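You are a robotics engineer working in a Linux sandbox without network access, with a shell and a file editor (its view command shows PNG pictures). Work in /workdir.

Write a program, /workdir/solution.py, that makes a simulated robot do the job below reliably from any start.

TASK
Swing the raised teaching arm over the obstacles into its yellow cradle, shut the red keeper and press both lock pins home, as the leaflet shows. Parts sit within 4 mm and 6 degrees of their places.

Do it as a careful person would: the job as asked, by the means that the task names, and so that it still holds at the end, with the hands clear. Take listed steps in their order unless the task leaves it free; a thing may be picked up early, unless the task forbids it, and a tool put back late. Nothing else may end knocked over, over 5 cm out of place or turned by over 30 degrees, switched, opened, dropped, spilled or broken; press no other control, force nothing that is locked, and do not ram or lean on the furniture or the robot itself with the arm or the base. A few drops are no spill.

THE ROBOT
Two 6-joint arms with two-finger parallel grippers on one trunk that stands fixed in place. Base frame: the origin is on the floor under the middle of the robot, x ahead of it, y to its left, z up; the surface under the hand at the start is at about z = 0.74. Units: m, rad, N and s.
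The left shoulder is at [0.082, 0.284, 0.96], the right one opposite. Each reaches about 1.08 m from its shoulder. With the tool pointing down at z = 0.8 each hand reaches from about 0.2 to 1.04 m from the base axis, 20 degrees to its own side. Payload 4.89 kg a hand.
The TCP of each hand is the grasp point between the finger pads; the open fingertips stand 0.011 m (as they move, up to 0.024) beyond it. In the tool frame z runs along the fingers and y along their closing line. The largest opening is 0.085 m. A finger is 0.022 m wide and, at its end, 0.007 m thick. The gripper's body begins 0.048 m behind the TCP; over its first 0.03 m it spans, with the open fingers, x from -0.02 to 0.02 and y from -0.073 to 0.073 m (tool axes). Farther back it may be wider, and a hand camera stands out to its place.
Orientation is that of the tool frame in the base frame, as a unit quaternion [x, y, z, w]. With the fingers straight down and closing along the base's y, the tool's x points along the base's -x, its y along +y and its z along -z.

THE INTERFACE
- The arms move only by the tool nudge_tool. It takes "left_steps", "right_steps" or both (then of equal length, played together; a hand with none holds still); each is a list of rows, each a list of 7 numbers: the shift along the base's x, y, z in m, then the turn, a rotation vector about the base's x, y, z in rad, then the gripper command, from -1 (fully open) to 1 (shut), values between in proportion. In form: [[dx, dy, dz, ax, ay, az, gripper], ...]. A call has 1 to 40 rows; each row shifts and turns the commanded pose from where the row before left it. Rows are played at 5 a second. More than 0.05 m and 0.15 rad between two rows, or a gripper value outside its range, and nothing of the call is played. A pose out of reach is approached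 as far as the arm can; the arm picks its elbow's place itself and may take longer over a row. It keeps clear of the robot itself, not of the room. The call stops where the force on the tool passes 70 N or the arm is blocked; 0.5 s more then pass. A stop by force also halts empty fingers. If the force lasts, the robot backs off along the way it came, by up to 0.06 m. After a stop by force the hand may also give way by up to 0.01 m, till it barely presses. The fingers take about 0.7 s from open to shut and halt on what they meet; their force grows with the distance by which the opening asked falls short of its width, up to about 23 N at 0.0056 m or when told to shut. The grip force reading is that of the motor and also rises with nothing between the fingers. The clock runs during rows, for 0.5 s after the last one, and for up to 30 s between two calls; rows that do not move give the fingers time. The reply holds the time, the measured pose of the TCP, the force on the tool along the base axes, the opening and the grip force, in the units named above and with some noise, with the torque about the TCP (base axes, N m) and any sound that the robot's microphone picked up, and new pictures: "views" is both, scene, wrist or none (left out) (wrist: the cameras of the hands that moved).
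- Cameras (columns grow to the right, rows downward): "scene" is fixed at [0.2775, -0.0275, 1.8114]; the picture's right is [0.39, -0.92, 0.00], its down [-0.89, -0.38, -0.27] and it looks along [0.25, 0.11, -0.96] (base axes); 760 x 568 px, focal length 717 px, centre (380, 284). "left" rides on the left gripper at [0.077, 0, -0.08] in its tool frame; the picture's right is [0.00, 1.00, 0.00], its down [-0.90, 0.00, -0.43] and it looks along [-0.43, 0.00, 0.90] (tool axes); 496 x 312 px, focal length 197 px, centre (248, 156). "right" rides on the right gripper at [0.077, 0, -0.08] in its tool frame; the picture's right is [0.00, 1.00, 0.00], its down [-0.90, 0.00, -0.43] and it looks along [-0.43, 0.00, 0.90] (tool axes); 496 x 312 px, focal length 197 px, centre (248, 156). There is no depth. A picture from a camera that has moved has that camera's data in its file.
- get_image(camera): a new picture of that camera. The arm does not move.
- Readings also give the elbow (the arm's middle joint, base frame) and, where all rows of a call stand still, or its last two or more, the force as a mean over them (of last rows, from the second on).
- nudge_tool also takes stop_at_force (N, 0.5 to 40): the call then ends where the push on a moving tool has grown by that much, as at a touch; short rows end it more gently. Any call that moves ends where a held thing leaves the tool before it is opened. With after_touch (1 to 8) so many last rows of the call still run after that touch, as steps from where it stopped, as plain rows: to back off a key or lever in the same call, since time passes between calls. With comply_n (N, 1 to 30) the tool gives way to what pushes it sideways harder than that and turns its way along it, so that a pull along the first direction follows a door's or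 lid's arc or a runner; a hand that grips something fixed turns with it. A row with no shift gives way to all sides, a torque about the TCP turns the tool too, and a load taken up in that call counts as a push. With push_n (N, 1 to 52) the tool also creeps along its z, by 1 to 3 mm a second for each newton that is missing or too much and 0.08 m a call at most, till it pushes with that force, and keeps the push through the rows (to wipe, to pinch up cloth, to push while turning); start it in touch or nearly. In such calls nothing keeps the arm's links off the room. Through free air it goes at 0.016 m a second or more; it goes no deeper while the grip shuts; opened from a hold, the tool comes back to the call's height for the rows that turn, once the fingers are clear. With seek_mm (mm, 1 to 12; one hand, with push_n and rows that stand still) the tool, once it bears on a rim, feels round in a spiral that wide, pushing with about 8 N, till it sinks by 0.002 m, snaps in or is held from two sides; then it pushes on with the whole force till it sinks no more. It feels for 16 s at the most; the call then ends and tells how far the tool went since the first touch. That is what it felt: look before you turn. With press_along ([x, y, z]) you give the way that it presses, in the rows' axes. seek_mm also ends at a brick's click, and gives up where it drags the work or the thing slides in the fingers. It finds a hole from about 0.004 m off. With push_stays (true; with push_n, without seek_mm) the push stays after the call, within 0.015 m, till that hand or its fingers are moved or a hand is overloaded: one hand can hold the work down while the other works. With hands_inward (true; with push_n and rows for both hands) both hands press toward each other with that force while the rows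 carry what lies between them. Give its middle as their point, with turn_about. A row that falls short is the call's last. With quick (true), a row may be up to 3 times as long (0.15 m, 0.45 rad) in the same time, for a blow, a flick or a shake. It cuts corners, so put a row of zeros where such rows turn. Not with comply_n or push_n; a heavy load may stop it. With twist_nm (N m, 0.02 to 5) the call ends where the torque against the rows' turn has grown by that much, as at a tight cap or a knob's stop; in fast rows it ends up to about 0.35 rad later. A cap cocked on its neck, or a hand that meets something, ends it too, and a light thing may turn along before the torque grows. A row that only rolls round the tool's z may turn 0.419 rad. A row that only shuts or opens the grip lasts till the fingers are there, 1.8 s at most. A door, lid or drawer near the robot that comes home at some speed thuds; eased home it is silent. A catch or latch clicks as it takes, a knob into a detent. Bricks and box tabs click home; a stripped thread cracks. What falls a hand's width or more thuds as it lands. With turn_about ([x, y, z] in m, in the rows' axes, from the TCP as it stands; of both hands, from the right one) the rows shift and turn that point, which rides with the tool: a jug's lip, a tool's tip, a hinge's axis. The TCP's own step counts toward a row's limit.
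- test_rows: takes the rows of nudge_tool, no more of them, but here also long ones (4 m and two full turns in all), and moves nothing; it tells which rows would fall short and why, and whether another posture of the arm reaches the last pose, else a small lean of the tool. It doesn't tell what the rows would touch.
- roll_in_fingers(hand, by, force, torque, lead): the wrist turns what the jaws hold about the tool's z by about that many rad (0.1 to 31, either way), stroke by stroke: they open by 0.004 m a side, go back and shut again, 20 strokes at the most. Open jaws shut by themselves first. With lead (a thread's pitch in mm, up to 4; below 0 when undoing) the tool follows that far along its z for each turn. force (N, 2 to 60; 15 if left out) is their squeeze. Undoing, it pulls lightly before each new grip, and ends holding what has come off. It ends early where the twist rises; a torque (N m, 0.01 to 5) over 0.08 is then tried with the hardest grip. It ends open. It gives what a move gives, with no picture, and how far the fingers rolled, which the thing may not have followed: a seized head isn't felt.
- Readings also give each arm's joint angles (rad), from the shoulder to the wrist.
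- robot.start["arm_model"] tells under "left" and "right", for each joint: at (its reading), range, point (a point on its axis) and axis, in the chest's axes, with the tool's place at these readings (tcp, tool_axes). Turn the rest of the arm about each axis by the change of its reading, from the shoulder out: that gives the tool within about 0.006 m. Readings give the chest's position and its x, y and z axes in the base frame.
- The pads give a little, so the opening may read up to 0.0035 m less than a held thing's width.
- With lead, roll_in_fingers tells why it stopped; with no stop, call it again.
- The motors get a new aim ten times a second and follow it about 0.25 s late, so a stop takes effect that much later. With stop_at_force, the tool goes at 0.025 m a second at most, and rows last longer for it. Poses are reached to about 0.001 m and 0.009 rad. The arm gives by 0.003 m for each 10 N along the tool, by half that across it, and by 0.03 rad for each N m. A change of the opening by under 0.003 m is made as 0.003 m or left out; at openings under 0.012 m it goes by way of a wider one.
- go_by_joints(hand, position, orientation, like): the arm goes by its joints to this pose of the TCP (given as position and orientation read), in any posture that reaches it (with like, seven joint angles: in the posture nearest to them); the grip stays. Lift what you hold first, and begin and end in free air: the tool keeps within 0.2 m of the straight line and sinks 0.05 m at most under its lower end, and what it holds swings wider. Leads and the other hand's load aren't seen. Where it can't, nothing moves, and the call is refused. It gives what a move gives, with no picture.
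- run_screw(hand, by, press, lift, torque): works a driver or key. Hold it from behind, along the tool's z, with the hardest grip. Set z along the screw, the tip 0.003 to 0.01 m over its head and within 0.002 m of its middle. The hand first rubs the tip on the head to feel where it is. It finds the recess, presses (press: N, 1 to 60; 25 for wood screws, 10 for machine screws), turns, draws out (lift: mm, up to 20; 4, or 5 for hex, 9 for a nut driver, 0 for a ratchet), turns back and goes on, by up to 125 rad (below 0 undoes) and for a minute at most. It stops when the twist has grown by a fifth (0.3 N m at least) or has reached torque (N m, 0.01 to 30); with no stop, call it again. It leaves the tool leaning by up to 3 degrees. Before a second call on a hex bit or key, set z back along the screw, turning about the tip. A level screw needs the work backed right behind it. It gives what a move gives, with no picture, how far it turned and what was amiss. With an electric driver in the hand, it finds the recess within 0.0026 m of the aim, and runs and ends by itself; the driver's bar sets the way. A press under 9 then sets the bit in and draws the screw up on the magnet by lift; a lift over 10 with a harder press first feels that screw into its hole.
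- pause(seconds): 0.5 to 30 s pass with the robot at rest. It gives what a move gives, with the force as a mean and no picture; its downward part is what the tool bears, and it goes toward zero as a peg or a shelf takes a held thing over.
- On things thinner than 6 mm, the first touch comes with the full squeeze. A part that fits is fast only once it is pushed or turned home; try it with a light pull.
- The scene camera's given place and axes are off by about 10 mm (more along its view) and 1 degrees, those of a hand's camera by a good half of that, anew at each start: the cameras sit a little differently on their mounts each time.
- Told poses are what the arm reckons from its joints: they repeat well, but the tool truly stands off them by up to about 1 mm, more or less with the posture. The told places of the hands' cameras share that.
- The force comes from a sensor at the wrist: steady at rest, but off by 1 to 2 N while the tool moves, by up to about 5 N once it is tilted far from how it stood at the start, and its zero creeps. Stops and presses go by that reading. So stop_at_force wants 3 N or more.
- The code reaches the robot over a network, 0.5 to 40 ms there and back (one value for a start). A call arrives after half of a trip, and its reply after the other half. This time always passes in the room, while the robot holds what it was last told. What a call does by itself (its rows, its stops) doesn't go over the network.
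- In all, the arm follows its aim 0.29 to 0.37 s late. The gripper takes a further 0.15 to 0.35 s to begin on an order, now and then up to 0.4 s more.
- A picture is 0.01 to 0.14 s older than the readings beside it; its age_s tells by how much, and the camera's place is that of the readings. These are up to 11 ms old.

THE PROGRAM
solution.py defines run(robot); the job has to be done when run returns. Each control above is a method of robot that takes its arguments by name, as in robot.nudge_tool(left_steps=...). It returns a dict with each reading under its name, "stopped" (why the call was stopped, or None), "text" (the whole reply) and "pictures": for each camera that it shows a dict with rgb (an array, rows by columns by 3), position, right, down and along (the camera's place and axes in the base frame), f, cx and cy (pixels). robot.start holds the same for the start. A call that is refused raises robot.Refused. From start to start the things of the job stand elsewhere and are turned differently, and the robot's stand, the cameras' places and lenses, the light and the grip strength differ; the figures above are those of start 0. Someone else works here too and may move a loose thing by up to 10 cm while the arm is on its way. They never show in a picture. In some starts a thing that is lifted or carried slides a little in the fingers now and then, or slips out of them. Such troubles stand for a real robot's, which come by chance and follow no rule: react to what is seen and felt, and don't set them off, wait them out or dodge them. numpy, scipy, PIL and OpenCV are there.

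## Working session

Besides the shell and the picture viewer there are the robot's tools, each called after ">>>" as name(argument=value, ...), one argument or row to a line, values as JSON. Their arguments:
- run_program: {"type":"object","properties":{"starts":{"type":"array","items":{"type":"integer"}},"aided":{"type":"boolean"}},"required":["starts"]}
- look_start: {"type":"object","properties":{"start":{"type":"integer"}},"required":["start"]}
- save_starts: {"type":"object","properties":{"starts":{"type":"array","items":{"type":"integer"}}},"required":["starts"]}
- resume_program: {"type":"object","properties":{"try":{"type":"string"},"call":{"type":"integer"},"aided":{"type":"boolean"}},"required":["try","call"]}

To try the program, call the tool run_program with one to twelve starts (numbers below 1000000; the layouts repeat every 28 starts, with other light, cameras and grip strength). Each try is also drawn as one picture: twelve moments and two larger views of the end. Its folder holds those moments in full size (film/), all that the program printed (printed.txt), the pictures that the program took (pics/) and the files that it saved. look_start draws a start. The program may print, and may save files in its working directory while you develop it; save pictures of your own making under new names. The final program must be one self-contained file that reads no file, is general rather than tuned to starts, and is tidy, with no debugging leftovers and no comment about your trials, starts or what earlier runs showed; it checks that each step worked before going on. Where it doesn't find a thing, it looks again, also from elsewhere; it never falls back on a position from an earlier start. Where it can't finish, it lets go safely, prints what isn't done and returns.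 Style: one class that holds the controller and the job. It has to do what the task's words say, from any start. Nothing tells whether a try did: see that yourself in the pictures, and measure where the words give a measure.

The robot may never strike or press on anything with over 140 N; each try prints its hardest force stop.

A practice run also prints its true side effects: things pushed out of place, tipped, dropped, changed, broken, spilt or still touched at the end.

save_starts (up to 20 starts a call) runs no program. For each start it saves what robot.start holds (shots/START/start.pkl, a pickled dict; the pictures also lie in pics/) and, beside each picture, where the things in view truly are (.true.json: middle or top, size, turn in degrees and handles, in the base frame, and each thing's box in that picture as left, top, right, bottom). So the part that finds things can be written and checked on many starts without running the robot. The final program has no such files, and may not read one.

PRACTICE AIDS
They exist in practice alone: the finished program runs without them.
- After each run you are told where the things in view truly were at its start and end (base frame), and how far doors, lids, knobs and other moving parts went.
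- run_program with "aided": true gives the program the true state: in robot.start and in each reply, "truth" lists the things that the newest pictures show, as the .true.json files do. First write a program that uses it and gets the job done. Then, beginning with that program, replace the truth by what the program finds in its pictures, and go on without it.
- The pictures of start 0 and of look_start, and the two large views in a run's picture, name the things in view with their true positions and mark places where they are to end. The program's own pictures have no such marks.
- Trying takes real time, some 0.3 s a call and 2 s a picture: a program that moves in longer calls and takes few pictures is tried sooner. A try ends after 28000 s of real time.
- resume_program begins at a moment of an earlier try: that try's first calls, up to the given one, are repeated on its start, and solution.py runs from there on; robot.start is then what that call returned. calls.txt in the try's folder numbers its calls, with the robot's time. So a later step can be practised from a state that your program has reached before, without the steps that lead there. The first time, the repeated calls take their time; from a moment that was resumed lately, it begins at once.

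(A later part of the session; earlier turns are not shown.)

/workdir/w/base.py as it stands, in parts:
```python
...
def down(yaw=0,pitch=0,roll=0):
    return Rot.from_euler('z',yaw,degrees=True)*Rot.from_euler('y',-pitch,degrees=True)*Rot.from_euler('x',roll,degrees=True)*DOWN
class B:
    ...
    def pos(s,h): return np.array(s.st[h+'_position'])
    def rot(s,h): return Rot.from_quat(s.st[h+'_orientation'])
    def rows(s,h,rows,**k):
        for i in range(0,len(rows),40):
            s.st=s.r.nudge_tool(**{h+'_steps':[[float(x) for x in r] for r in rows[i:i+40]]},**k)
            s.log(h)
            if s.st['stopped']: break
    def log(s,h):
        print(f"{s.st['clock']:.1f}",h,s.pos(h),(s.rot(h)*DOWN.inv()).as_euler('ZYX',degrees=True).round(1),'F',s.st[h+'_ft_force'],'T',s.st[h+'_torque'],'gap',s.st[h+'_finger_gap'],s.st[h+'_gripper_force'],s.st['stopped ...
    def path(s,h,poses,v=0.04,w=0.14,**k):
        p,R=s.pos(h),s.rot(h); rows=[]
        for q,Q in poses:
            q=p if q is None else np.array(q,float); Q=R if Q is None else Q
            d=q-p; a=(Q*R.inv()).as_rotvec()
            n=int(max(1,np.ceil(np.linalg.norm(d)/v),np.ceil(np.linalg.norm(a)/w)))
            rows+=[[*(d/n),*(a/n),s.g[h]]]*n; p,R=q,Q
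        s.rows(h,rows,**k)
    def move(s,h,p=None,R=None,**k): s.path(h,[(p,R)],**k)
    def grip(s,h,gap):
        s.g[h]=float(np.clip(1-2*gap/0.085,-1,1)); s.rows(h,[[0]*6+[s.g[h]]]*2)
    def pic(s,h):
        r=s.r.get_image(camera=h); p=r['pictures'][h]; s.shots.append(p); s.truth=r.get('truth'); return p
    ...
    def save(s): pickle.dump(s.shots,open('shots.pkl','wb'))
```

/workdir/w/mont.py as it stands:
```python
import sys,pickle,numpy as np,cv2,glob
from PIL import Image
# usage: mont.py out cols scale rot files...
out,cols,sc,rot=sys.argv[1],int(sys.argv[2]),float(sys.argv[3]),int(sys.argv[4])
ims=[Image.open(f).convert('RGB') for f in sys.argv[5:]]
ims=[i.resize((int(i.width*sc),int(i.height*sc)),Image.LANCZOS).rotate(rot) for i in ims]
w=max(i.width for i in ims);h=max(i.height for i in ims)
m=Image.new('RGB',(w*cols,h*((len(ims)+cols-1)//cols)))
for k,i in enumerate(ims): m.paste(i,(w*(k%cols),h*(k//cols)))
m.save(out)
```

View /workdir/w/a.png

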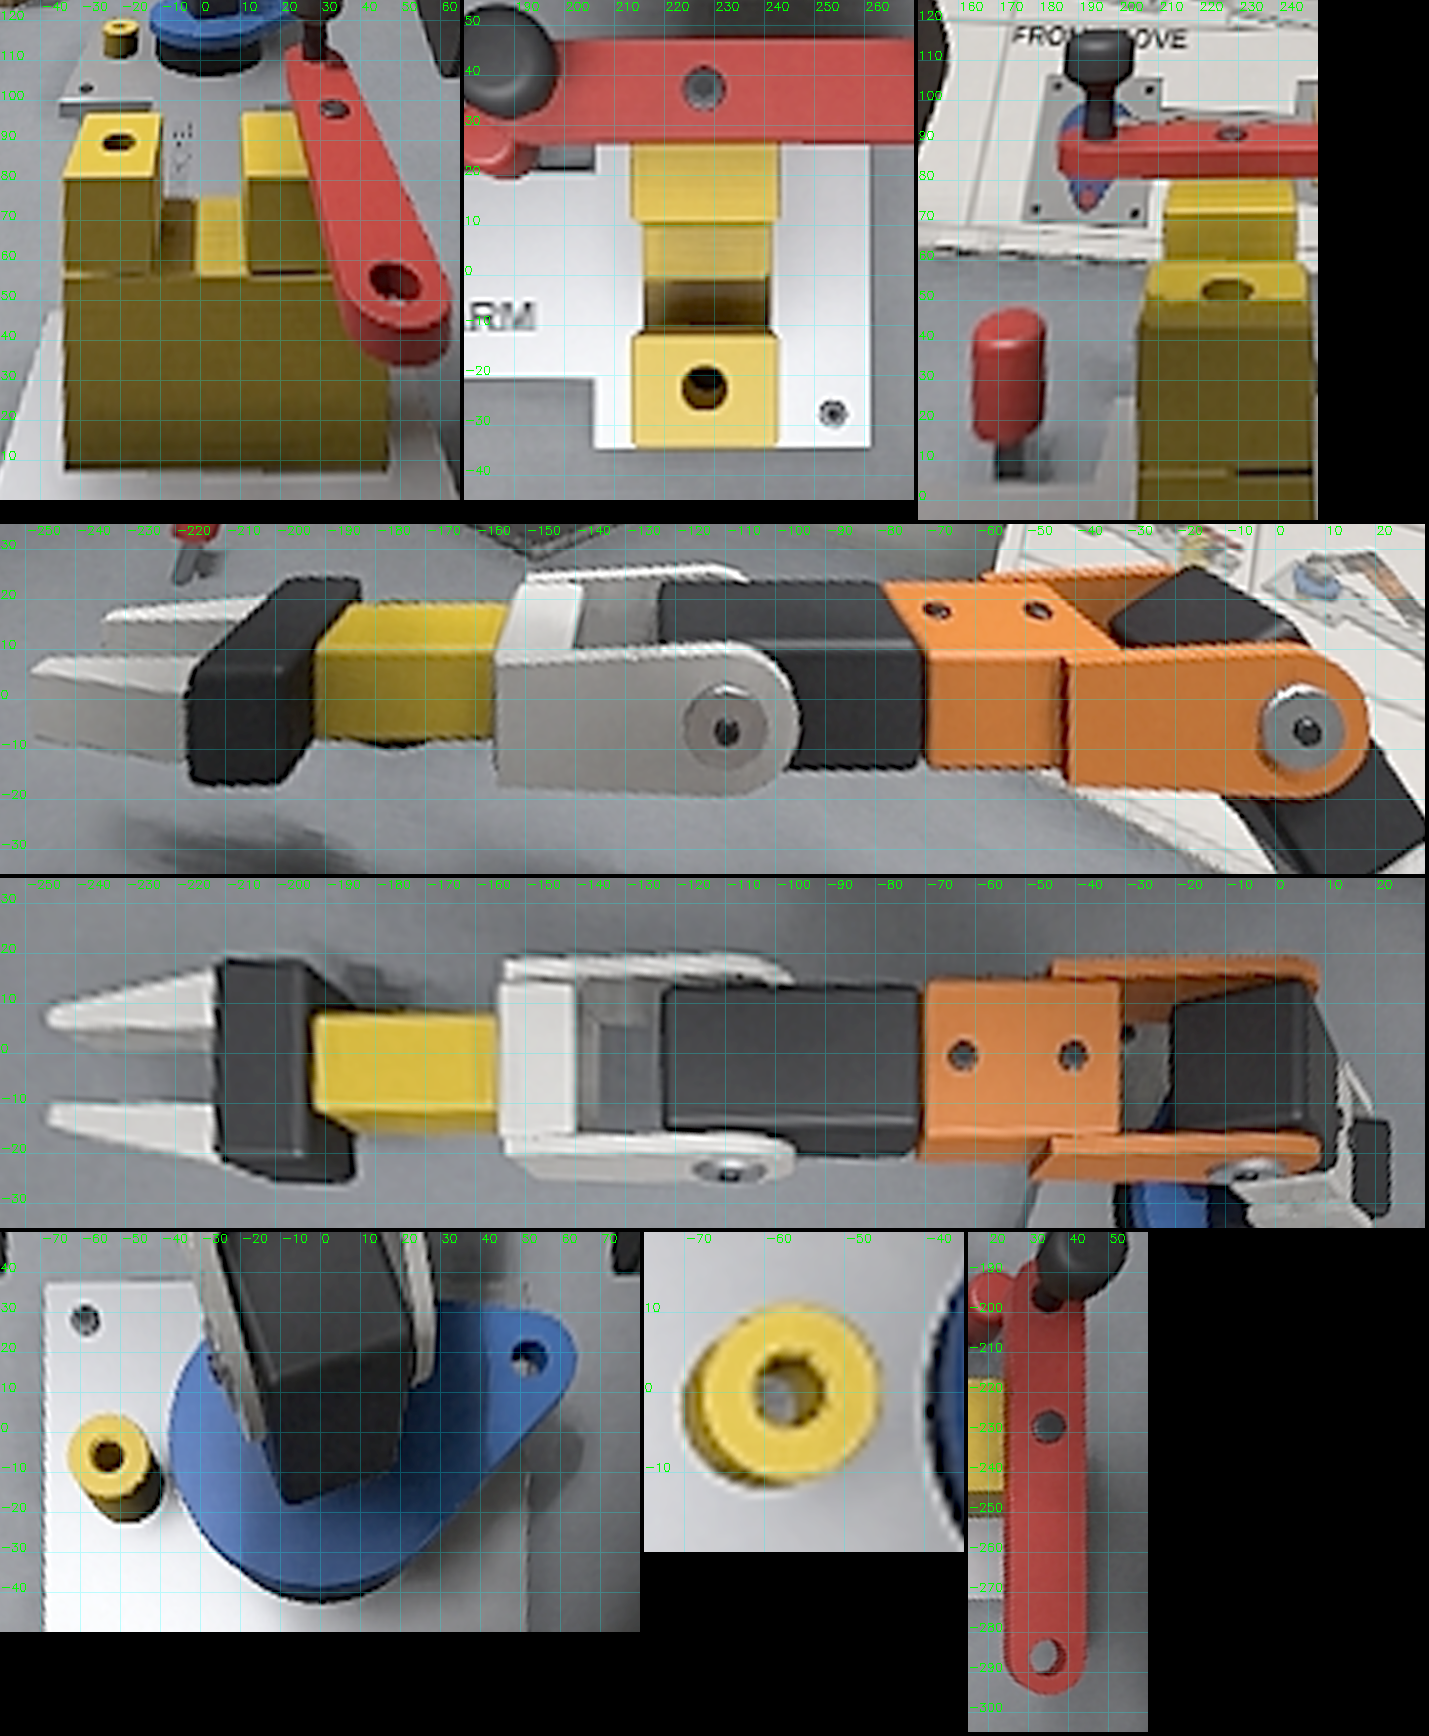

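```bash
cd /workdir; cat >> w/base.py <<'E'
    def tr(s):
        T=s.st.get('truth') or []
        print('     ',{t['name'].split()[-1]:t['now'] for t in T if 'now' in t},[(t['centre'],t['tilt']) for t in T if t['name']=='lock pin'],[l for l in s.st['text'].split('\n') if not l.startswith(('left_','right_','chest','clock'))])
_log=B.log
def log(s,h): _log(s,h); s.tr()
B.log=log
def chain(P,tt,sh,el,wr):
    a=np.radians(-90+tt); d=np.array([np.cos(a),np.sin(a),0]); Z=np.array([0,0,1.])
    v=lambda p:d*np.cos(np.radians(p))+Z*np.sin(np.radians(p))
    S=P+[0,0,0.07]; E=S+0.11*v(42+sh); f=v(-42+sh+el); W=E+0.11*f; hnd=v(sh+el+wr)
    return E,f,W,hnd
E
cat w/base.py > solution.py; cat >> solution.py <<'E'
def run(robot):
    b=B(robot); T=robot.start['truth']
    P=np.array([t for t in T if 'upper' in t['name']][0]['pivot'])-[0,0,0.07]
    def fore(tt,sh,el,lean=0):
        E,f,W,hn=chain(P,tt,sh,el,0); return E+0.071*f+[0,0,0.0], down(90+tt,lean)
    h='left'
    b.move('right',[0.45,-0.45,1.1])
    p,R=fore(-160,16,28); b.g[h]=-0.3
    b.move(h,p+[0,0,0.1],R); b.move(h,p+[0,0,0.006],v=0.02); b.pic(h); b.grip(h,0)
    for k in range(4):
        b.path(h,[(fore(t,16,28)[0]+[0,0,0.006],fore(t,16,28)[1]) for t in np.arange(-156+40*k,-119+40*k,4)])
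    b.pic(h)
    for t in (1,2,3,4): b.path(h,[(fore(t,16,28)[0]+[0,0,0.006],fore(t,16,28)[1])])
    t=0;b.path(h,[(fore(t,16,28)[0]+[0,0,0.006],fore(t,16,28)[1])])
    b.grip(h,0.055); b.move(h,b.pos(h)+[0,0,0.1]); b.move(h,[0.5,0.4,1.08],down())
    b.pic('scene')
    h='right'
    def hand(wr):
        E,f,W,hn=chain(P,0,16,28,wr); R=down(90,20-(wr+42)); return W+0.065*hn-R.apply([0,0,0.006]),R
    def hand(wr):
        E,f,W,hn=chain(P,0,16,28,wr); R=down(90,-(wr+44)); return W+0.065*hn-R.apply([0,0,0.006]),R
    p,R=hand(-42); b.g[h]=-0.1
    b.move(h,p+[0,0,0.1],R); b.pic(h); b.move(h,p,v=0.02); b.grip(h,0)
    b.path(h,[hand(w) for w in np.arange(-39,-20,3)]);b.path(h,[hand(w) for w in np.arange(-18,1,3)])
    b.grip(h,0.055); b.move(h,b.pos(h)-b.rot(h).apply([0,0,0.07]))
    b.pic('scene')
    def fore2(sh,el):
        E,f,W,hn=chain(P,0,sh,el,0); R=down(90,-22+(44-sh-el)); return E+0.071*f-R.apply([0,0,0.006]),R
    p,R=fore2(16,28)
    b.move(h,p-R.apply([0,0,0.08]),R); b.move(h,p,v=0.02); b.grip(h,0)
    b.path(h,[fore2(16,e) for e in np.arange(26,-1,-2)]); b.pic(h)
    b.path(h,[fore2(e,0) for e in np.arange(14,5,-2)])
    for e in (5,4,3,2,1,0): b.path(h,[fore2(e,0)])
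    b.grip(h,0.055); b.move(h,b.pos(h)-b.rot(h).apply([0,0,0.1])); b.pic(h)
    b.pic('scene')
    b.move(h,P+[0,-0.228,0.18],down()); b.pic(h)
    b.move(h,P+[-0.056,0,0.2],down()); b.move(h,P+[-0.066,0,0.1],down()); b.pic(h);b.move(h,P+[-0.066,0,0.22],down())
    b.save()
E
```

```text
(no output)
```

>>> run_program(
  starts=[0],
  aided=true,
)

```text
start 0: the program ran to its end; ended at 69 s after 50 calls; force stops 0; side effects: none; picture: runs/005_start0/film.png
truly, at the start (base frame, m): lock pin middle [0.699, 0.518, 0.763], turned 125.0 degrees; lock pin middle [0.622, -0.283, 0.763], turned 75.0 degrees; teaching arm hand middle [0.589, 0.332, 0.909], turned to -42.0 degrees (shut 0.0, open -42.0); teaching arm forearm middle [0.626, 0.23, 0.906], turned to 28.0 degrees (shut 0.0, open 28.0); keeper bar middle [0.706, -0.12, 0.832], turned to 90.0 degrees (shut 0.0, open 90.0); pin holder middle [0.69, -0.31, 0.753], turned -90.0 degrees; teaching arm upper link middle [0.657, 0.145, 0.869], turned to 16.0 degrees (shut 0.0, open 16.0); pin holder middle [0.69, 0.41, 0.753], turned -90.0 degrees; wooden pillar middle [0.5, 0.24, 0.782], turned -110.0 degrees; green cylinder middle [0.5, 0.0, 0.775], turned -90.0 degrees; teaching arm turntable middle [0.674, 0.111, 0.786], turned to -160.0 degrees (shut 0.0, open -160.0); marker cone middle [0.49, 0.12, 0.792], turned -78.0 degrees
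truly, at the end (base frame, m): lock pin middle [0.699, 0.518, 0.763], turned 125.0 degrees; teaching arm upper link middle [0.67, 0.059, 0.857], turned to 0.4 degrees (shut 0.0, open 16.0); teaching arm turntable middle [0.666, 0.11, 0.786], turned to -0.2 degrees (shut 0.0, open -160.0); teaching arm forearm middle [0.669, -0.024, 0.838], turned to 0.2 degrees (shut 0.0, open 28.0); marker cone middle [0.49, 0.12, 0.792], turned -78.0 degrees; green cylinder middle [0.5, 0.0, 0.775], turned -90.0 degrees; wooden pillar middle [0.5, 0.24, 0.782], turned -110.0 degrees; keeper bar middle [0.706, -0.12, 0.832], turned to 90.0 degrees (shut 0.0, open 90.0); teaching arm hand middle [0.669, -0.122, 0.81], turned to -2.1 degrees (shut 0.0, open -42.0); leaflet middle [0.927, 0.05, 0.873], turned -76.0 degrees; pin holder middle [0.69, 0.41, 0.753], turned -90.0 degrees
truly, parts that move: teaching arm hand turns from 0 (shut) to -42 (open) degrees: -42 at the start, -42.6 to -1.9 on the way, -2.1 at the end; teaching arm forearm turns from 0 (shut) to 28 (open) degrees: 28 at the start, -2 to 28.3 on the way, 0.2 at the end; keeper bar turns from 0 (shut) to 90 (open) degrees: 90 at the start, 90 to 90 on the way, 90 at the end; teaching arm upper link turns from 0 (shut) to 16 (open) degrees: 16 at the start, 0.4 to 16.1 on the way, 0.4 at the end; teaching arm turntable turns from 0 (shut) to -160 (open) degrees: -160 at the start, -160 to 3.8 on the way, -0.2 at the end
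189, -1.745]"]
57.6 right [ 0.6697 -0.0269  0.8441] [ 90.2 -21.3   0.1] F [0.3, 9.8, 2.1] T [-0.13, 0.01, 0.12] gap 0.0317 22.7 None
      {'forearm': 0.2, 'link': 1.1, 'hand': -2.1, 'bar': 90.0, 'turntable': -0.3} [([0.699, 0.518, 0.763], 0)] ["right joints allow a turn about the tool's z of: [4.363, -1.745]"]
58.5 right [ 0.6696 -0.0274  0.8424] [ 90.  -21.9   0.1] F [-3.7, 7.8, 5.7] T [-0.09, 0.13, 0.24] gap 0.0317 22.9 None
      {'forearm': 0.2, 'link': 0.4, 'hand': -2.1, 'bar': 90.0, 'turntable': -0.3} [([0.699, 0.518, 0.763], 0)] ["right joints allow a turn about the tool's z of: [4.363, -1.745]"]
60.4 right [ 0.6697 -0.0274  0.8424] [ 90.  -21.9   0.1] F [-0.4, 0.8, 1.7] T [-0.17, -0.07, 0.0] gap 0.0557 0.2 None
      {'forearm': 0.2, 'link': 0.4, 'hand': -2.1, 'bar': 90.0, 'turntable': -0.2} [([0.699, 0.518, 0.763], 0)] ["right joints allow a turn about the tool's z of: [4.189, -1.745]"]
61.7 right [ 0.6703 -0.0677  0.9346] [ 89.5 -21.7   0.3] F [-0.7, 0.8, 1.2] T [-0.15, -0.1, -0.02] gap 0.0557 0.0 None
      {'forearm': 0.2, 'bar': 90.0, 'hand': -2.1, 'link': 0.4, 'turntable': -0.2} [([0.699, 0.518, 0.763], 0)] ["right joints allow a turn about the tool's z of: [4.363, -1.571]"]
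64.8 right [ 0.6706 -0.1186  0.9199] [ 0.1  0.1 -0.1] F [-0.5, -0.3, -0.3] T [0.04, -0.04, 0.0] gap 0.0557 0.0 None
      {'bar': 90.0, 'hand': -2.1, 'forearm': 0.2, 'link': 0.4, 'turntable': -0.2} [([0.699, 0.518, 0.763], 0), ([0.622, -0.283, 0.763], 0)] ["right joints allow a turn about the tool's z of: [2.793, -3.316]"]
66.7 right [0.6137 0.1102 0.9396] [ 0.2  0.1 -0.3] F [-0.7, -0.1, -0.6] T [0.02, -0.1, 0.01] gap 0.0557 0.0 None
      {'link': 0.4, 'turntable': -0.2, 'forearm': 0.2, 'bar': 90.0, 'hand': -2.1} [([0.699, 0.518, 0.763], 0), ([0.622, -0.283, 0.763], 0)] ["right joints allow a turn about the tool's z of: [2.443, -3.491]"]
68.0 right [0.6047 0.1095 0.8404] [-0.2 -0.1  0.3] F [-0.4, 0.4, 0.3] T [-0.07, -0.04, 0.0] gap 0.0557 0.0 None
      {'turntable': -0.2, 'link': 0.4, 'forearm': 0.2, 'hand': -2.1, 'bar': 90.0} [([0.699, 0.518, 0.763], 0), ([0.622, -0.283, 0.763], 0)] ["right joints allow a turn about the tool's z of: [2.443, -3.665]"]
69.3 right [0.604  0.1106 0.9602] [-0.2 -0.2  0.5] F [-0.4, 0.0, -0.8] T [0.01, -0.05, -0.01] gap 0.0557 0.0 None
      {'link': 0.4, 'turntable': -0.2, 'forearm': 0.2, 'bar': 90.0, 'hand': -2.1} [([0.699, 0.518, 0.763], 0), ([0.622, -0.283, 0.763], 0)] ["right joints allow a turn about the tool's z of: [2.443, -3.665]"]
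```

```bash
cd /workdir; python3 - <<'E'
import re
s=open('w/base.py').read()
s=s.replace("""print('     ',{t['name'].split()[-1]:t['now'] for t in T if 'now' in t},[(t['centre'],t['tilt']) for t in T if t['name']=='lock pin'],[l for l in s.st['text'].split('\\n') if not l.startswith(('left_','right_','chest','clock'))])""","""d={t['name'].split()[-1]:t['now'] for t in T if 'now' in t}
        print('  |',*[d.get(k) for k in('turntable','link','forearm','hand','bar')],*[(t['centre'],t['tilt']) for t in T if t['name']=='lock pin' and getattr(s,'pins',0)],*[l for l in s.st['text'].split('\\n') if not l.startswith(('left','right','chest','clock'))])""")
s=s.replace("s.st['stopped'])\n    def path","s.st['stopped'] or '',end='')\n    def path")
open('w/base.py','w').write(s)
L=open('runs/005_start0/printed.txt').read().split('\n')
for a,b in zip(L[::2],L[1::2]):
    d=eval(b[:b.index('}')+1].strip()); print(re.sub(r'\s+',' ',a),[d.get(k) for k in('turntable','link','forearm','hand')])
E
python3 w/mont.py w/a.png 3 1.2 180 $(ls runs/005_start0/pics/*t.png | tail -n +3)
```

```text
2.3 right [ 0.4493 -0.4495 1.1 ] [-0. -0.2 0.1] F [-0.9, -0.4, -1.1] T [0.03, -0.1, 0.01] gap 0.0851 0.1 None [-160.0, 16.0, 28.0, -42.0]
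4.8 left [0.6265 0.2317 1.005 ] [-70. -0.2 -0. ] F [-0.6, -0.3, 0.4] T [0.05, -0.09, 0.01] gap 0.0552 0.1 None [-160.0, 16.0, 28.0, -42.0]
6.5 left [0.6261 0.2315 0.9125] [-69.9 0. 0. ] F [-0.6, -0.1, 0.9] T [0.0, -0.08, -0.01] gap 0.0552 0.1 None [-160.0, 16.0, 28.0, -42.0]
8.0 left [0.6261 0.2316 0.9124] [-70. 0. 0.] F [-0.3, -0.1, 0.9] T [-0.03, -0.24, 0.12] gap 0.032 22.9 None [-160.0, 16.0, 28.0, -42.0]
10.8 left [0.5582 0.1755 0.9113] [-29.8 0.1 0.2] F [2.3, 1.6, 0.2] T [-0.02, -0.15, 0.09] gap 0.032 23.1 None [-120.2, 15.8, 27.7, -42.1]
13.5 left [0.5418 0.0883 0.9113] [10. -0.1 0.1] F [0.6, 2.8, 0.4] T [0.35, -0.01, 0.1] gap 0.032 22.7 None [-80.3, 15.8, 27.7, -42.2]
16.2 left [0.5869 0.0103 0.9116] [50.2 0.3 -0. ] F [-2.6, 2.2, 0.1] T [0.09, 0.22, 0.11] gap 0.032 22.5 None [-39.9, 15.8, 27.7, -42.3]
18.9 left [ 0.67 -0.02 0.9122] [90. -0.3 0. ] F [-4.5, 0.7, 1.0] T [-0.05, -0.12, 0.22] gap 0.032 22.6 None [-0.2, 16.0, 27.7, -42.4]
19.8 left [ 0.6721 -0.0197 0.9122] [90.9 0.1 -0.2] F [-3.5, -2.5, 0.1] T [0.01, -0.02, 0.14] gap 0.032 22.8 None [0.9, 16.0, 27.7, -42.4]
20.7 left [ 0.6748 -0.0196 0.9121] [91.9 0.3 -0.2] F [-2.8, -1.5, 0.8] T [-0.01, 0.25, 0.1] gap 0.032 22.5 None [2.0, 16.0, 27.7, -42.4]
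21.6 left [ 0.6771 -0.0195 0.9121] [93.1 0.2 -0.1] F [-2.8, -3.8, 0.6] T [-0.22, 0.06, 0.08] gap 0.032 22.9 None [3.0, 16.0, 27.7, -42.5]
22.4 left [ 0.679 -0.0195 0.9121] [93.9 0. 0. ] F [-1.9, -5.8, 0.8] T [-0.07, -0.25, 0.0] gap 0.032 23.4 None [3.8, 16.0, 27.7, -42.5]
23.3 left [ 0.6711 -0.0198 0.9121] [90.2 -0.2 -0. ] F [0.6, -6.6, 1.5] T [-0.06, 0.09, 0.01] gap 0.032 22.2 None [0.2, 16.0, 27.7, -42.5]
25.2 left [ 0.6711 -0.0199 0.9121] [90.2 -0.2 -0. ] F [-0.3, -0.2, 0.7] T [0.03, -0.02, 0.01] gap 0.0552 0.1 None [0.2, 16.0, 27.6, -42.5]
26.5 left [ 0.6704 -0.0173 1.0113] [90.2 -0.5 0.2] F [-0.6, -0.3, 0.5] T [0.03, -0.06, -0.04] gap 0.0552 0.1 None [0.2, 16.0, 27.6, -42.5]
29.6 left [0.4993 0.4 1.0793] [-0.2 -0. -0.1] F [-0.5, -0.4, 0.2] T [0.07, -0.06, 0.0] gap 0.0552 0.0 None [0.2, 16.0, None, -42.5]
32.7 right [ 0.6708 -0.1235 1.0149] [89.9 2.4 0.1] F [-0.7, -0.2, -0.6] T [0.04, -0.11, 0.0] gap 0.0472 0.1 None [0.2, 16.0, 27.6, -42.5]
34.4 right [ 0.6693 -0.123 0.9147] [89.8 2.2 0.1] F [0.0, -0.2, -0.3] T [0.04, 0.0, 0.01] gap 0.0472 0.1 None [0.2, 16.0, 27.6, -42.5]
36.1 right [ 0.6693 -0.1232 0.9146] [89.8 2.1 -0. ] F [0.5, 0.1, -0.5] T [-0.01, -0.11, -0.01] gap 0.02 23.0 None [-0.2, 16.0, 27.6, -42.6]
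38.2 right [ 0.6706 -0.1158 0.9383] [90. 22.8 0.1] F [-0.4, -1.4, -2.5] T [0.17, 0.03, -0.06] gap 0.02 22.8 None [0.1, 16.1, 28.1, -22.6]
40.3 right [ 0.6703 -0.1009 0.9573] [90.2 43.9 -0. ] F [-1.8, -2.9, -0.3] T [0.08, -0.43, 0.04] gap 0.02 22.5 None [0.0, 16.1, 28.3, -1.9]
42.0 right [ 0.6699 -0.1 0.9573] [90.2 43.9 -0. ] F [-1.0, -0.5, -1.0] T [-0.04, -0.13, 0.05] gap 0.0552 0.1 None [0.0, 16.1, 28.3, -1.9]
43.1 right [ 0.6695 -0.0518 1.0071] [90.2 43.8 -0. ] F [-1.3, -1.7, -1.5] T [0.03, -0.15, 0.09] gap 0.0552 0.1 None [0.0, 16.1, 28.3, -1.9]
44.4 right [0.6704 0.013 0.9854] [89.9 22.4 0.1] F [-1.0, -0.9, -0.8] T [0.06, -0.14, 0.03] gap 0.0552 0.0 None [0.0, 16.1, 28.3, -1.9]
45.9 right [ 0.67 -0.0173 0.9118] [90. 22.3 0. ] F [-0.3, -0.9, -0.7] T [0.07, -0.02, 0.0] gap 0.0552 0.0 None [0.0, 16.1, 28.3, -1.9]
48.0 right [ 0.6701 -0.0174 0.9116] [89.9 22.3 -0. ] F [-0.3, -1.4, -0.3] T [0.09, 0.14, -0.02] gap 0.0317 22.7 None [-0.1, 16.1, 28.3, -1.9]
51.5 right [ 0.6702 -0.0135 0.8783] [90.1 -6. -0. ] F [1.9, -5.3, 2.3] T [0.04, 0.31, 0.0] gap 0.0317 23.0 None [-0.1, 16.0, 0.4, -2.0]
53.2 right [ 0.6697 -0.0204 0.8574] [ 89.9 -16.6 -0.1] F [0.6, 4.1, 2.9] T [0.09, -0.1, -0.07] gap 0.0317 22.3 None [-0.3, 7.7, -2.0, -2.0]
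54.1 right [ 0.6701 -0.0217 0.8531] [ 90.1 -16.8 -0.1] F [0.2, 7.5, 2.8] T [0.07, -0.17, -0.22] gap 0.0317 22.7 None [-0.1, 5.7, -2.0, -2.0]
55.0 right [ 0.6697 -0.023 0.8501] [ 90.1 -18. -0.1] F [1.9, 10.9, 1.0] T [-0.02, -0.2, -0.16] gap 0.0317 22.4 None [-0.2, 4.4, -1.8, -2.1]
55.9 right [ 0.6699 -0.0245 0.8481] [ 90.1 -18.9 -0. ] F [1.0, 12.5, 1.5] T [-0.11, -0.29, -0.09] gap 0.0317 22.9 None [-0.2, 3.1, -0.7, -2.1]
56.7 right [ 0.6698 -0.0259 0.8467] [ 90.1 -19.9 0.2] F [2.0, 12.2, 1.9] T [-0.07, 0.16, 0.07] gap 0.0317 23.0 None [-0.3, 2.3, 0.0, -2.1]
57.6 right [ 0.6697 -0.0269 0.8441] [ 90.2 -21.3 0.1] F [0.3, 9.8, 2.1] T [-0.13, 0.01, 0.12] gap 0.0317 22.7 None [-0.3, 1.1, 0.2, -2.1]
58.5 right [ 0.6696 -0.0274 0.8424] [ 90. -21.9 0.1] F [-3.7, 7.8, 5.7] T [-0.09, 0.13, 0.24] gap 0.0317 22.9 None [-0.3, 0.4, 0.2, -2.1]
60.4 right [ 0.6697 -0.0274 0.8424] [ 90. -21.9 0.1] F [-0.4, 0.8, 1.7] T [-0.17, -0.07, 0.0] gap 0.0557 0.2 None [-0.2, 0.4, 0.2, -2.1]
61.7 right [ 0.6703 -0.0677 0.9346] [ 89.5 -21.7 0.3] F [-0.7, 0.8, 1.2] T [-0.15, -0.1, -0.02] gap 0.0557 0.0 None [-0.2, 0.4, 0.2, -2.1]
64.8 right [ 0.6706 -0.1186 0.9199] [ 0.1 0.1 -0.1] F [-0.5, -0.3, -0.3] T [0.04, -0.04, 0.0] gap 0.0557 0.0 None [-0.2, 0.4, 0.2, -2.1]
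66.7 right [0.6137 0.1102 0.9396] [ 0.2 0.1 -0.3] F [-0.7, -0.1, -0.6] T [0.02, -0.1, 0.01] gap 0.0557 0.0 None [-0.2, 0.4, 0.2, -2.1]
68.0 right [0.6047 0.1095 0.8404] [-0.2 -0.1 0.3] F [-0.4, 0.4, 0.3] T [-0.07, -0.04, 0.0] gap 0.0557 0.0 None [-0.2, 0.4, 0.2, -2.1]
69.3 right [0.604 0.1106 0.9602] [-0.2 -0.2 0.5] F [-0.4, 0.0, -0.8] T [0.01, -0.05, -0.01] gap 0.0557 0.0 None [-0.2, 0.4, 0.2, -2.1]
```

View /workdir/w/a.png

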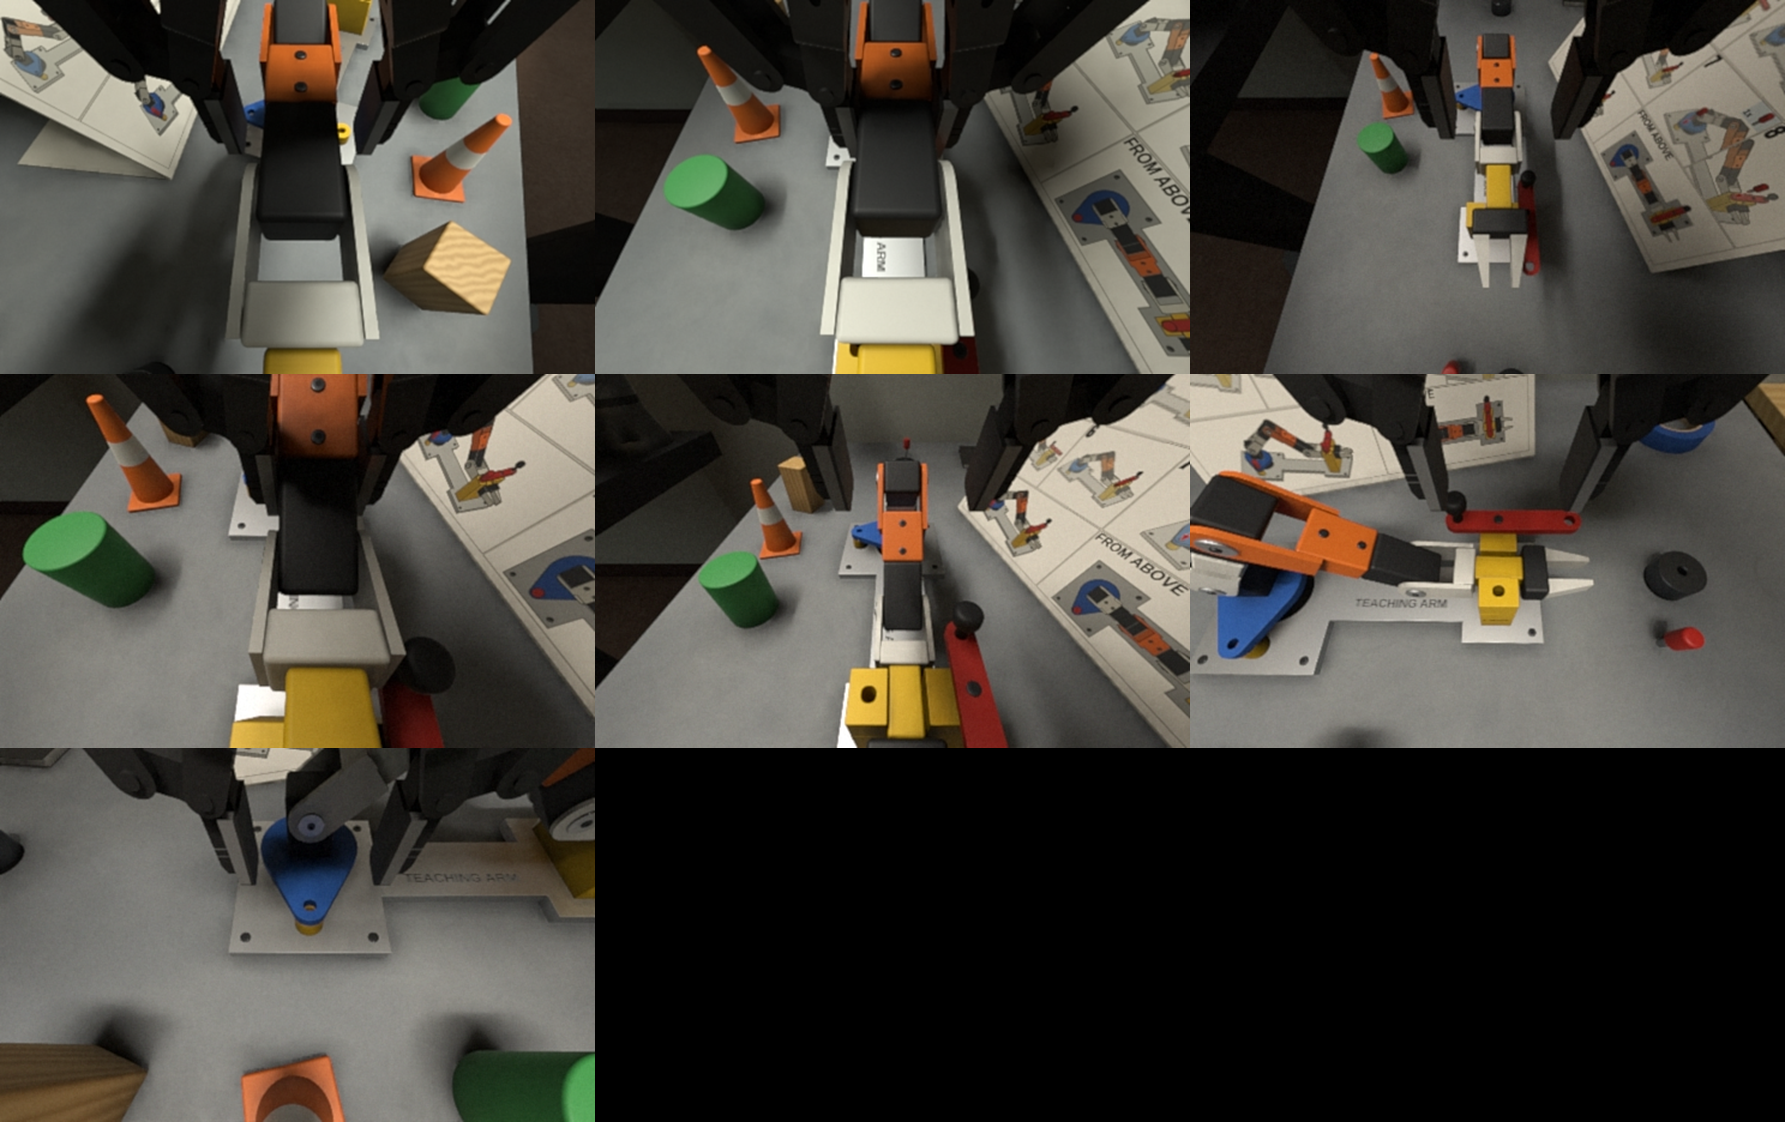

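```bash
cd /workdir; tail -2 runs/005_start0/calls.txt; cat w/base.py > solution.py; cat >> solution.py <<'E'
def run(robot):
    b=B(robot); P=np.array([0.67,0.11,0.74]); h='right'
    def knob(a):
        r=np.radians(a); return P+[0.036+0.034*np.cos(r),-0.228+0.034*np.sin(r),0.123],down(a-70)
    p,R=knob(90); b.g[h]=0.1
    b.move(h,p+[0,0,0.1],R); b.move(h,p,v=0.02); b.pic(h); b.grip(h,0)
    b.path(h,[knob(a) for a in np.arange(85,40,-5)]); b.path(h,[knob(a) for a in np.arange(40,4,-5)])
    for a in (2,0,-2,-4,-6,0): b.path(h,[knob(a)])
    b.grip(h,0.04); b.move(h,b.pos(h)+[0,0,0.06]); b.move(h,P+[-0.022,-0.228,0.17],down()); b.pic(h)
    b.pins=1
    pin=np.array([0.622,-0.283,0.789])
    b.move(h,pin+[0,0,0.12]); b.move(h,pin+[0,0,0.04]); b.pic(h); b.move(h,pin,v=0.01); b.pic(h); b.grip(h,0); b.pic(h)
    b.move(h,pin+[0,0,0.18]); b.pic(h)
    H=P+[-0.056,0,0.035]
    b.move(h,H+[0,0,0.2]); b.move(h,H+[0,0,0.058],v=0.02); b.move(h,H+[0,0,0.055],v=0.02); b.pic(h)
    for k in range(16):
        b.rows(h,[[0,0,-0.002,0,0,0,1]]+[[0,0,0,0,0,0,1]]*2)
        if abs(b.st[h+'_ft_force'][2])>25: break
    b.pic(h)
    b.grip(h,0.04); b.move(h,b.pos(h)+[0,0,0.04]); b.pic(h)
    b.save()
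E
```

```text
49 68.0 s get_image
50 69.3 s nudge_tool
```

>>> resume_program(
  try="runs/005_start0",
  call=50,
  aided=true,
)

```text
start 0: the program ran to its end; ended at 128 s after 49 calls; force stops 0; side effects: none; picture: runs/006_start0/film.png
truly, at the start (base frame, m): lock pin middle [0.699, 0.518, 0.763], turned 125.0 degrees; lock pin middle [0.622, -0.283, 0.763], turned 75.0 degrees; teaching arm hand middle [0.589, 0.332, 0.909], turned to -42.0 degrees (shut 0.0, open -42.0); teaching arm forearm middle [0.626, 0.23, 0.906], turned to 28.0 degrees (shut 0.0, open 28.0); keeper bar middle [0.706, -0.12, 0.832], turned to 90.0 degrees (shut 0.0, open 90.0); pin holder middle [0.69, -0.31, 0.753], turned -90.0 degrees; teaching arm upper link middle [0.657, 0.145, 0.869], turned to 16.0 degrees (shut 0.0, open 16.0); pin holder middle [0.69, 0.41, 0.753], turned -90.0 degrees; wooden pillar middle [0.5, 0.24, 0.782], turned -110.0 degrees; green cylinder middle [0.5, 0.0, 0.775], turned -90.0 degrees; teaching arm turntable middle [0.674, 0.111, 0.786], turned to -160.0 degrees (shut 0.0, open -160.0); marker cone middle [0.49, 0.12, 0.792], turned -78.0 degrees
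truly, at the end (base frame, m): lock pin middle [0.699, 0.518, 0.763], turned 125.0 degrees; lock pin middle [0.614, 0.11, 0.777], turned 76.0 degrees; teaching arm turntable middle [0.666, 0.11, 0.786], turned to -0.2 degrees (shut 0.0, open -160.0); teaching arm upper link middle [0.67, 0.059, 0.857], turned to 0.4 degrees (shut 0.0, open 16.0); marker cone middle [0.49, 0.12, 0.792], turned -78.0 degrees; teaching arm forearm middle [0.669, -0.024, 0.838], turned to 0.2 degrees (shut 0.0, open 28.0); green cylinder middle [0.5, 0.0, 0.775], turned -90.0 degrees; wooden pillar middle [0.5, 0.24, 0.782], turned -110.0 degrees; teaching arm hand middle [0.669, -0.122, 0.81], turned to -2.1 degrees (shut 0.0, open -42.0); leaflet middle [0.927, 0.05, 0.873], turned -76.0 degrees; pin holder middle [0.69, 0.41, 0.753], turned -90.0 degrees; pin holder middle [0.69, -0.31, 0.753], turned -90.0 degrees
truly, parts that move: teaching arm hand turns from 0 (shut) to -42 (open) degrees: -42 at the start, -42.6 to -1.9 on the way, -2.1 at the end; teaching arm forearm turns from 0 (shut) to 28 (open) degrees: 28 at the start, -2 to 28.3 on the way, 0.2 at the end; keeper bar turns from 0 (shut) to 90 (open) degrees: 90 at the start, -0 to 90.7 on the way, 1 at the end; teaching arm upper link turns from 0 (shut) to 16 (open) degrees: 16 at the start, 0.4 to 16.1 on the way, 0.4 at the end; teaching arm turntable turns from 0 (shut) to -160 (open) degrees: -160 at the start, -160 to 3.8 on the way, -0.2 at the end
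518, 0.763], 0) ([0.613, 0.11, 0.794], 1)
111.7 right [0.6143 0.1093 0.8181] [ 0.1 -0.   0.2] F [1.0, -0.1, 1.2] T [-0.02, 0.01, 0.01] gap 0.0179 22.4   | -0.2 0.4 0.2 -2.1 1.0 ([0.699, 0.518, 0.763], 0) ([0.614, 0.11, 0.792], 1)
113.0 right [0.6142 0.1092 0.8176] [ 0.1 -0.   0.2] F [0.7, -0.3, 2.3] T [-0.01, 0.06, 0.01] gap 0.0179 22.6   | -0.2 0.4 0.2 -2.1 1.0 ([0.699, 0.518, 0.763], 0) ([0.614, 0.11, 0.792], 1)
114.2 right [0.6142 0.1092 0.8143] [ 0.1 -0.   0.2] F [0.1, -0.5, 1.9] T [0.04, 0.0, 0.01] gap 0.0179 23.3   | -0.2 0.4 0.2 -2.1 1.0 ([0.699, 0.518, 0.763], 0) ([0.614, 0.11, 0.788], 1)
115.5 right [0.6142 0.1095 0.813 ] [ 0.1 -0.   0.2] F [0.4, 0.2, 1.8] T [0.0, 0.03, 0.03] gap 0.0179 23.2   | -0.2 0.4 0.2 -2.1 1.0 ([0.699, 0.518, 0.763], 0) ([0.614, 0.11, 0.787], 1)
116.8 right [0.6142 0.1096 0.8113] [ 0.1 -0.   0.2] F [-0.4, -0.2, 3.7] T [-0.01, 0.01, 0.02] gap 0.0179 23.0   | -0.2 0.4 0.2 -2.1 1.0 ([0.699, 0.518, 0.763], 0) ([0.614, 0.11, 0.785], 1)
118.1 right [0.6143 0.1093 0.8105] [ 0.1 -0.   0.2] F [-1.1, -0.3, 5.6] T [-0.08, 0.0, 0.01] gap 0.0179 22.9   | -0.2 0.4 0.2 -2.1 1.0 ([0.699, 0.518, 0.763], 0) ([0.614, 0.11, 0.785], 1)
119.4 right [0.6143 0.1094 0.8097] [ 0.1 -0.   0.2] F [-1.7, -0.8, 8.6] T [-0.09, 0.02, 0.01] gap 0.0179 22.9   | -0.2 0.4 0.2 -2.1 1.0 ([0.699, 0.518, 0.763], 0) ([0.614, 0.11, 0.784], 1)
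120.7 right [0.6144 0.1096 0.8089] [ 0.1 -0.   0.2] F [-1.8, -1.0, 11.6] T [-0.09, 0.06, 0.02] gap 0.0179 23.2   | -0.2 0.4 0.2 -2.1 1.0 ([0.699, 0.518, 0.763], 0) ([0.614, 0.11, 0.783], 1)
121.9 right [0.6146 0.1097 0.805 ] [ 0.1 -0.   0.2] F [-0.8, -0.2, 6.8] T [-0.04, -0.06, 0.02] gap 0.0179 22.4   | -0.2 0.4 0.2 -2.1 1.0 ([0.699, 0.518, 0.763], 0) ([0.614, 0.11, 0.779], 0)
123.2 right [0.6144 0.1096 0.8029] [ 0.1 -0.2  0.3] F [1.4, 0.8, 7.3] T [-0.01, -0.06, 0.03] gap 0.0179 23.5   | -0.2 0.4 0.2 -2.1 1.0 ([0.699, 0.518, 0.763], 0) ([0.614, 0.11, 0.777], 0) heard: snap
124.5 right [0.6145 0.1097 0.8028] [ 0.1 -0.   0.2] F [-1.6, -0.8, 11.3] T [-0.09, 0.01, 0.02] gap 0.0179 22.7   | -0.2 0.4 0.2 -2.1 1.0 ([0.699, 0.518, 0.763], 0) ([0.614, 0.11, 0.777], 0)
127.0 right [0.6145 0.1096 0.8028] [ 0.1 -0.   0.2] F [-0.2, 0.3, 0.2] T [-0.04, -0.01, 0.02] gap 0.0408 0.1   | -0.2 0.4 0.2 -2.1 1.0 ([0.699, 0.518, 0.763], 0) ([0.614, 0.11, 0.777], 0)
128.1 right [0.6144 0.1096 0.8376] [ 0.1 -0.   0.2] F [-0.3, 0.0, -1.3] T [0.0, -0.03, 0.01] gap 0.0403 0.2   | -0.2 0.4 0.2 -2.1 1.0 ([0.699, 0.518, 0.763], 0) ([0.614, 0.11, 0.777], 0)
```

```bash
cd /workdir; sed 's/(\[0.699, 0.518, 0.763\], 0)//; s/-0.2 0.4 0.2 -2.1//; s/T \[[^]]*\]//; s/  */ /g' runs/006_start0/printed.txt | head -27; python3 w/mont.py w/a.png 3 1.2 180 $(ls runs/006_start0/pics/*right.png | tail -n 9)
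```

```text
71.2 right [ 0.7062 -0.085 0.9625] [20. 0.3 -0.2] F [-0.2, 0.2, -0.5] gap 0.0384 0.0 | 90.0
72.8 right [ 0.7062 -0.084 0.8628] [20.2 0.3 -0.5] F [0.2, 0.0, -0.6] gap 0.0384 0.1 | 90.0
74.6 right [ 0.7064 -0.0853 0.8638] [20.1 0.3 -0.6] F [0.8, -3.0, -0.5] gap 0.0176 23.2 | 90.7
77.0 right [ 0.7294 -0.0947 0.8639] [-24.7 -0.4 -0. ] F [-4.5, -7.1, 3.4] gap 0.0176 22.5 | 47.3
79.3 right [ 0.7391 -0.1132 0.8639] [-65. 0.1 0.1] F [-5.0, -4.1, 4.4] gap 0.0176 22.5 | 11.4
80.2 right [ 0.7393 -0.1151 0.8639] [-68.1 0.2 0. ] F [-7.5, 0.1, 6.2] gap 0.0176 22.9 | 8.4
81.1 right [ 0.7395 -0.1165 0.8638] [-70.3 0.2 0. ] F [-9.4, 3.7, 8.5] gap 0.0176 22.5 | 6.2
82.0 right [ 0.7395 -0.1181 0.8637] [-72.1 0.2 0. ] F [-10.6, 6.7, 9.7] gap 0.0176 23.0 | 3.7
82.9 right [ 0.7397 -0.1201 0.8637] [-73.7 0.2 0. ] F [-11.6, 6.5, 11.2] gap 0.0176 22.8 | 0.6
83.7 right [ 0.7397 -0.1204 0.8638] [-75.5 0.2 -0.1] F [-11.0, 9.7, 12.3] gap 0.0176 22.3 | -0.0
84.6 right [ 0.7398 -0.1201 0.8635] [-70.6 -0.3 0.2] F [-11.4, 3.6, 13.3] gap 0.0176 22.8 | 1.0
86.7 right [ 0.7397 -0.1201 0.8635] [-70.6 -0.3 0.2] F [-0.3, -0.9, -0.9] gap 0.0403 0.1 | 1.0
87.8 right [ 0.743 -0.1229 0.9168] [-70.6 -0.8 0.3] F [-0.2, -0.3, -0.9] gap 0.0403 0.1 | 1.0
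90.3 right [ 0.6479 -0.1187 0.9096] [0.1 0.3 0.1] F [-0.4, -0.4, -0.5] gap 0.0403 0.0 | 1.0
92.0 right [ 0.6212 -0.2831 0.9095] [0.1 0.3 0.2] F [0.1, 0.4, -0.6] gap 0.0403 0.1 | 1.0 ([0.622, -0.283, 0.763], 0)
93.3 right [ 0.6223 -0.2829 0.8289] [0.1 0.3 0.1] F [0.5, -0.5, -0.5] gap 0.0403 0.1 | 1.0 ([0.622, -0.283, 0.763], 0)
94.8 right [ 0.6224 -0.283 0.7888] [0.1 0.3 0.1] F [0.3, -0.1, -0.6] gap 0.0403 0.1 | 1.0 ([0.622, -0.283, 0.763], 0)
96.3 right [ 0.6224 -0.283 0.7888] [0.1 0.3 0.1] F [-0.1, -0.3, -0.4] gap 0.0179 22.6 | 1.0 ([0.622, -0.283, 0.763], 1)
98.0 right [ 0.6216 -0.2832 0.9686] [0.1 0.3 0.1] F [-0.5, -0.3, -1.0] gap 0.0179 22.8 | 1.0 ([0.621, -0.283, 0.943], 1)
100.8 right [0.6136 0.1103 0.9748] [0.1 0.3 0.1] F [-0.6, -0.1, -0.9] gap 0.0179 22.7 | 1.0 ([0.613, 0.11, 0.949], 1)
103.1 right [0.6136 0.1102 0.8334] [ 0.1 -0. 0.2] F [-0.1, -0.1, 0.2] gap 0.0179 22.4 | 1.0 ([0.613, 0.11, 0.808], 1)
104.0 right [0.614 0.1092 0.8295] [ 0.1 -0. 0.2] F [-0.2, -0.1, -1.1] gap 0.0179 22.4 | 1.0 ([0.613, 0.11, 0.804], 1)
105.3 right [0.6139 0.1096 0.8275] [ 0.1 -0. 0.2] F [-1.3, 0.6, -0.9] gap 0.0179 23.0 | 1.0 ([0.613, 0.11, 0.802], 1)
106.6 right [0.6139 0.1094 0.8255] [ 0.1 -0. 0.2] F [-1.3, -1.0, -0.5] gap 0.0179 23.0 | 1.0 ([0.613, 0.11, 0.8], 1)
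107.8 right [0.6138 0.1095 0.8235] [ 0.1 -0. 0.2] F [-1.0, 0.2, -0.4] gap 0.0179 22.5 | 1.0 ([0.613, 0.11, 0.797], 1)
109.1 right [0.6141 0.1093 0.8213] [ 0.1 -0. 0.2] F [-0.7, -0.3, -0.3] gap 0.0179 22.5 | 1.0 ([0.613, 0.11, 0.795], 1)
110.4 right [0.614 0.1092 0.8196] [ 0.1 -0. 0.2] F [-0.4, 0.2, -0.6] gap 0.0179 22.7 | 1.0 ([0.613, 0.11, 0.794], 1)
```

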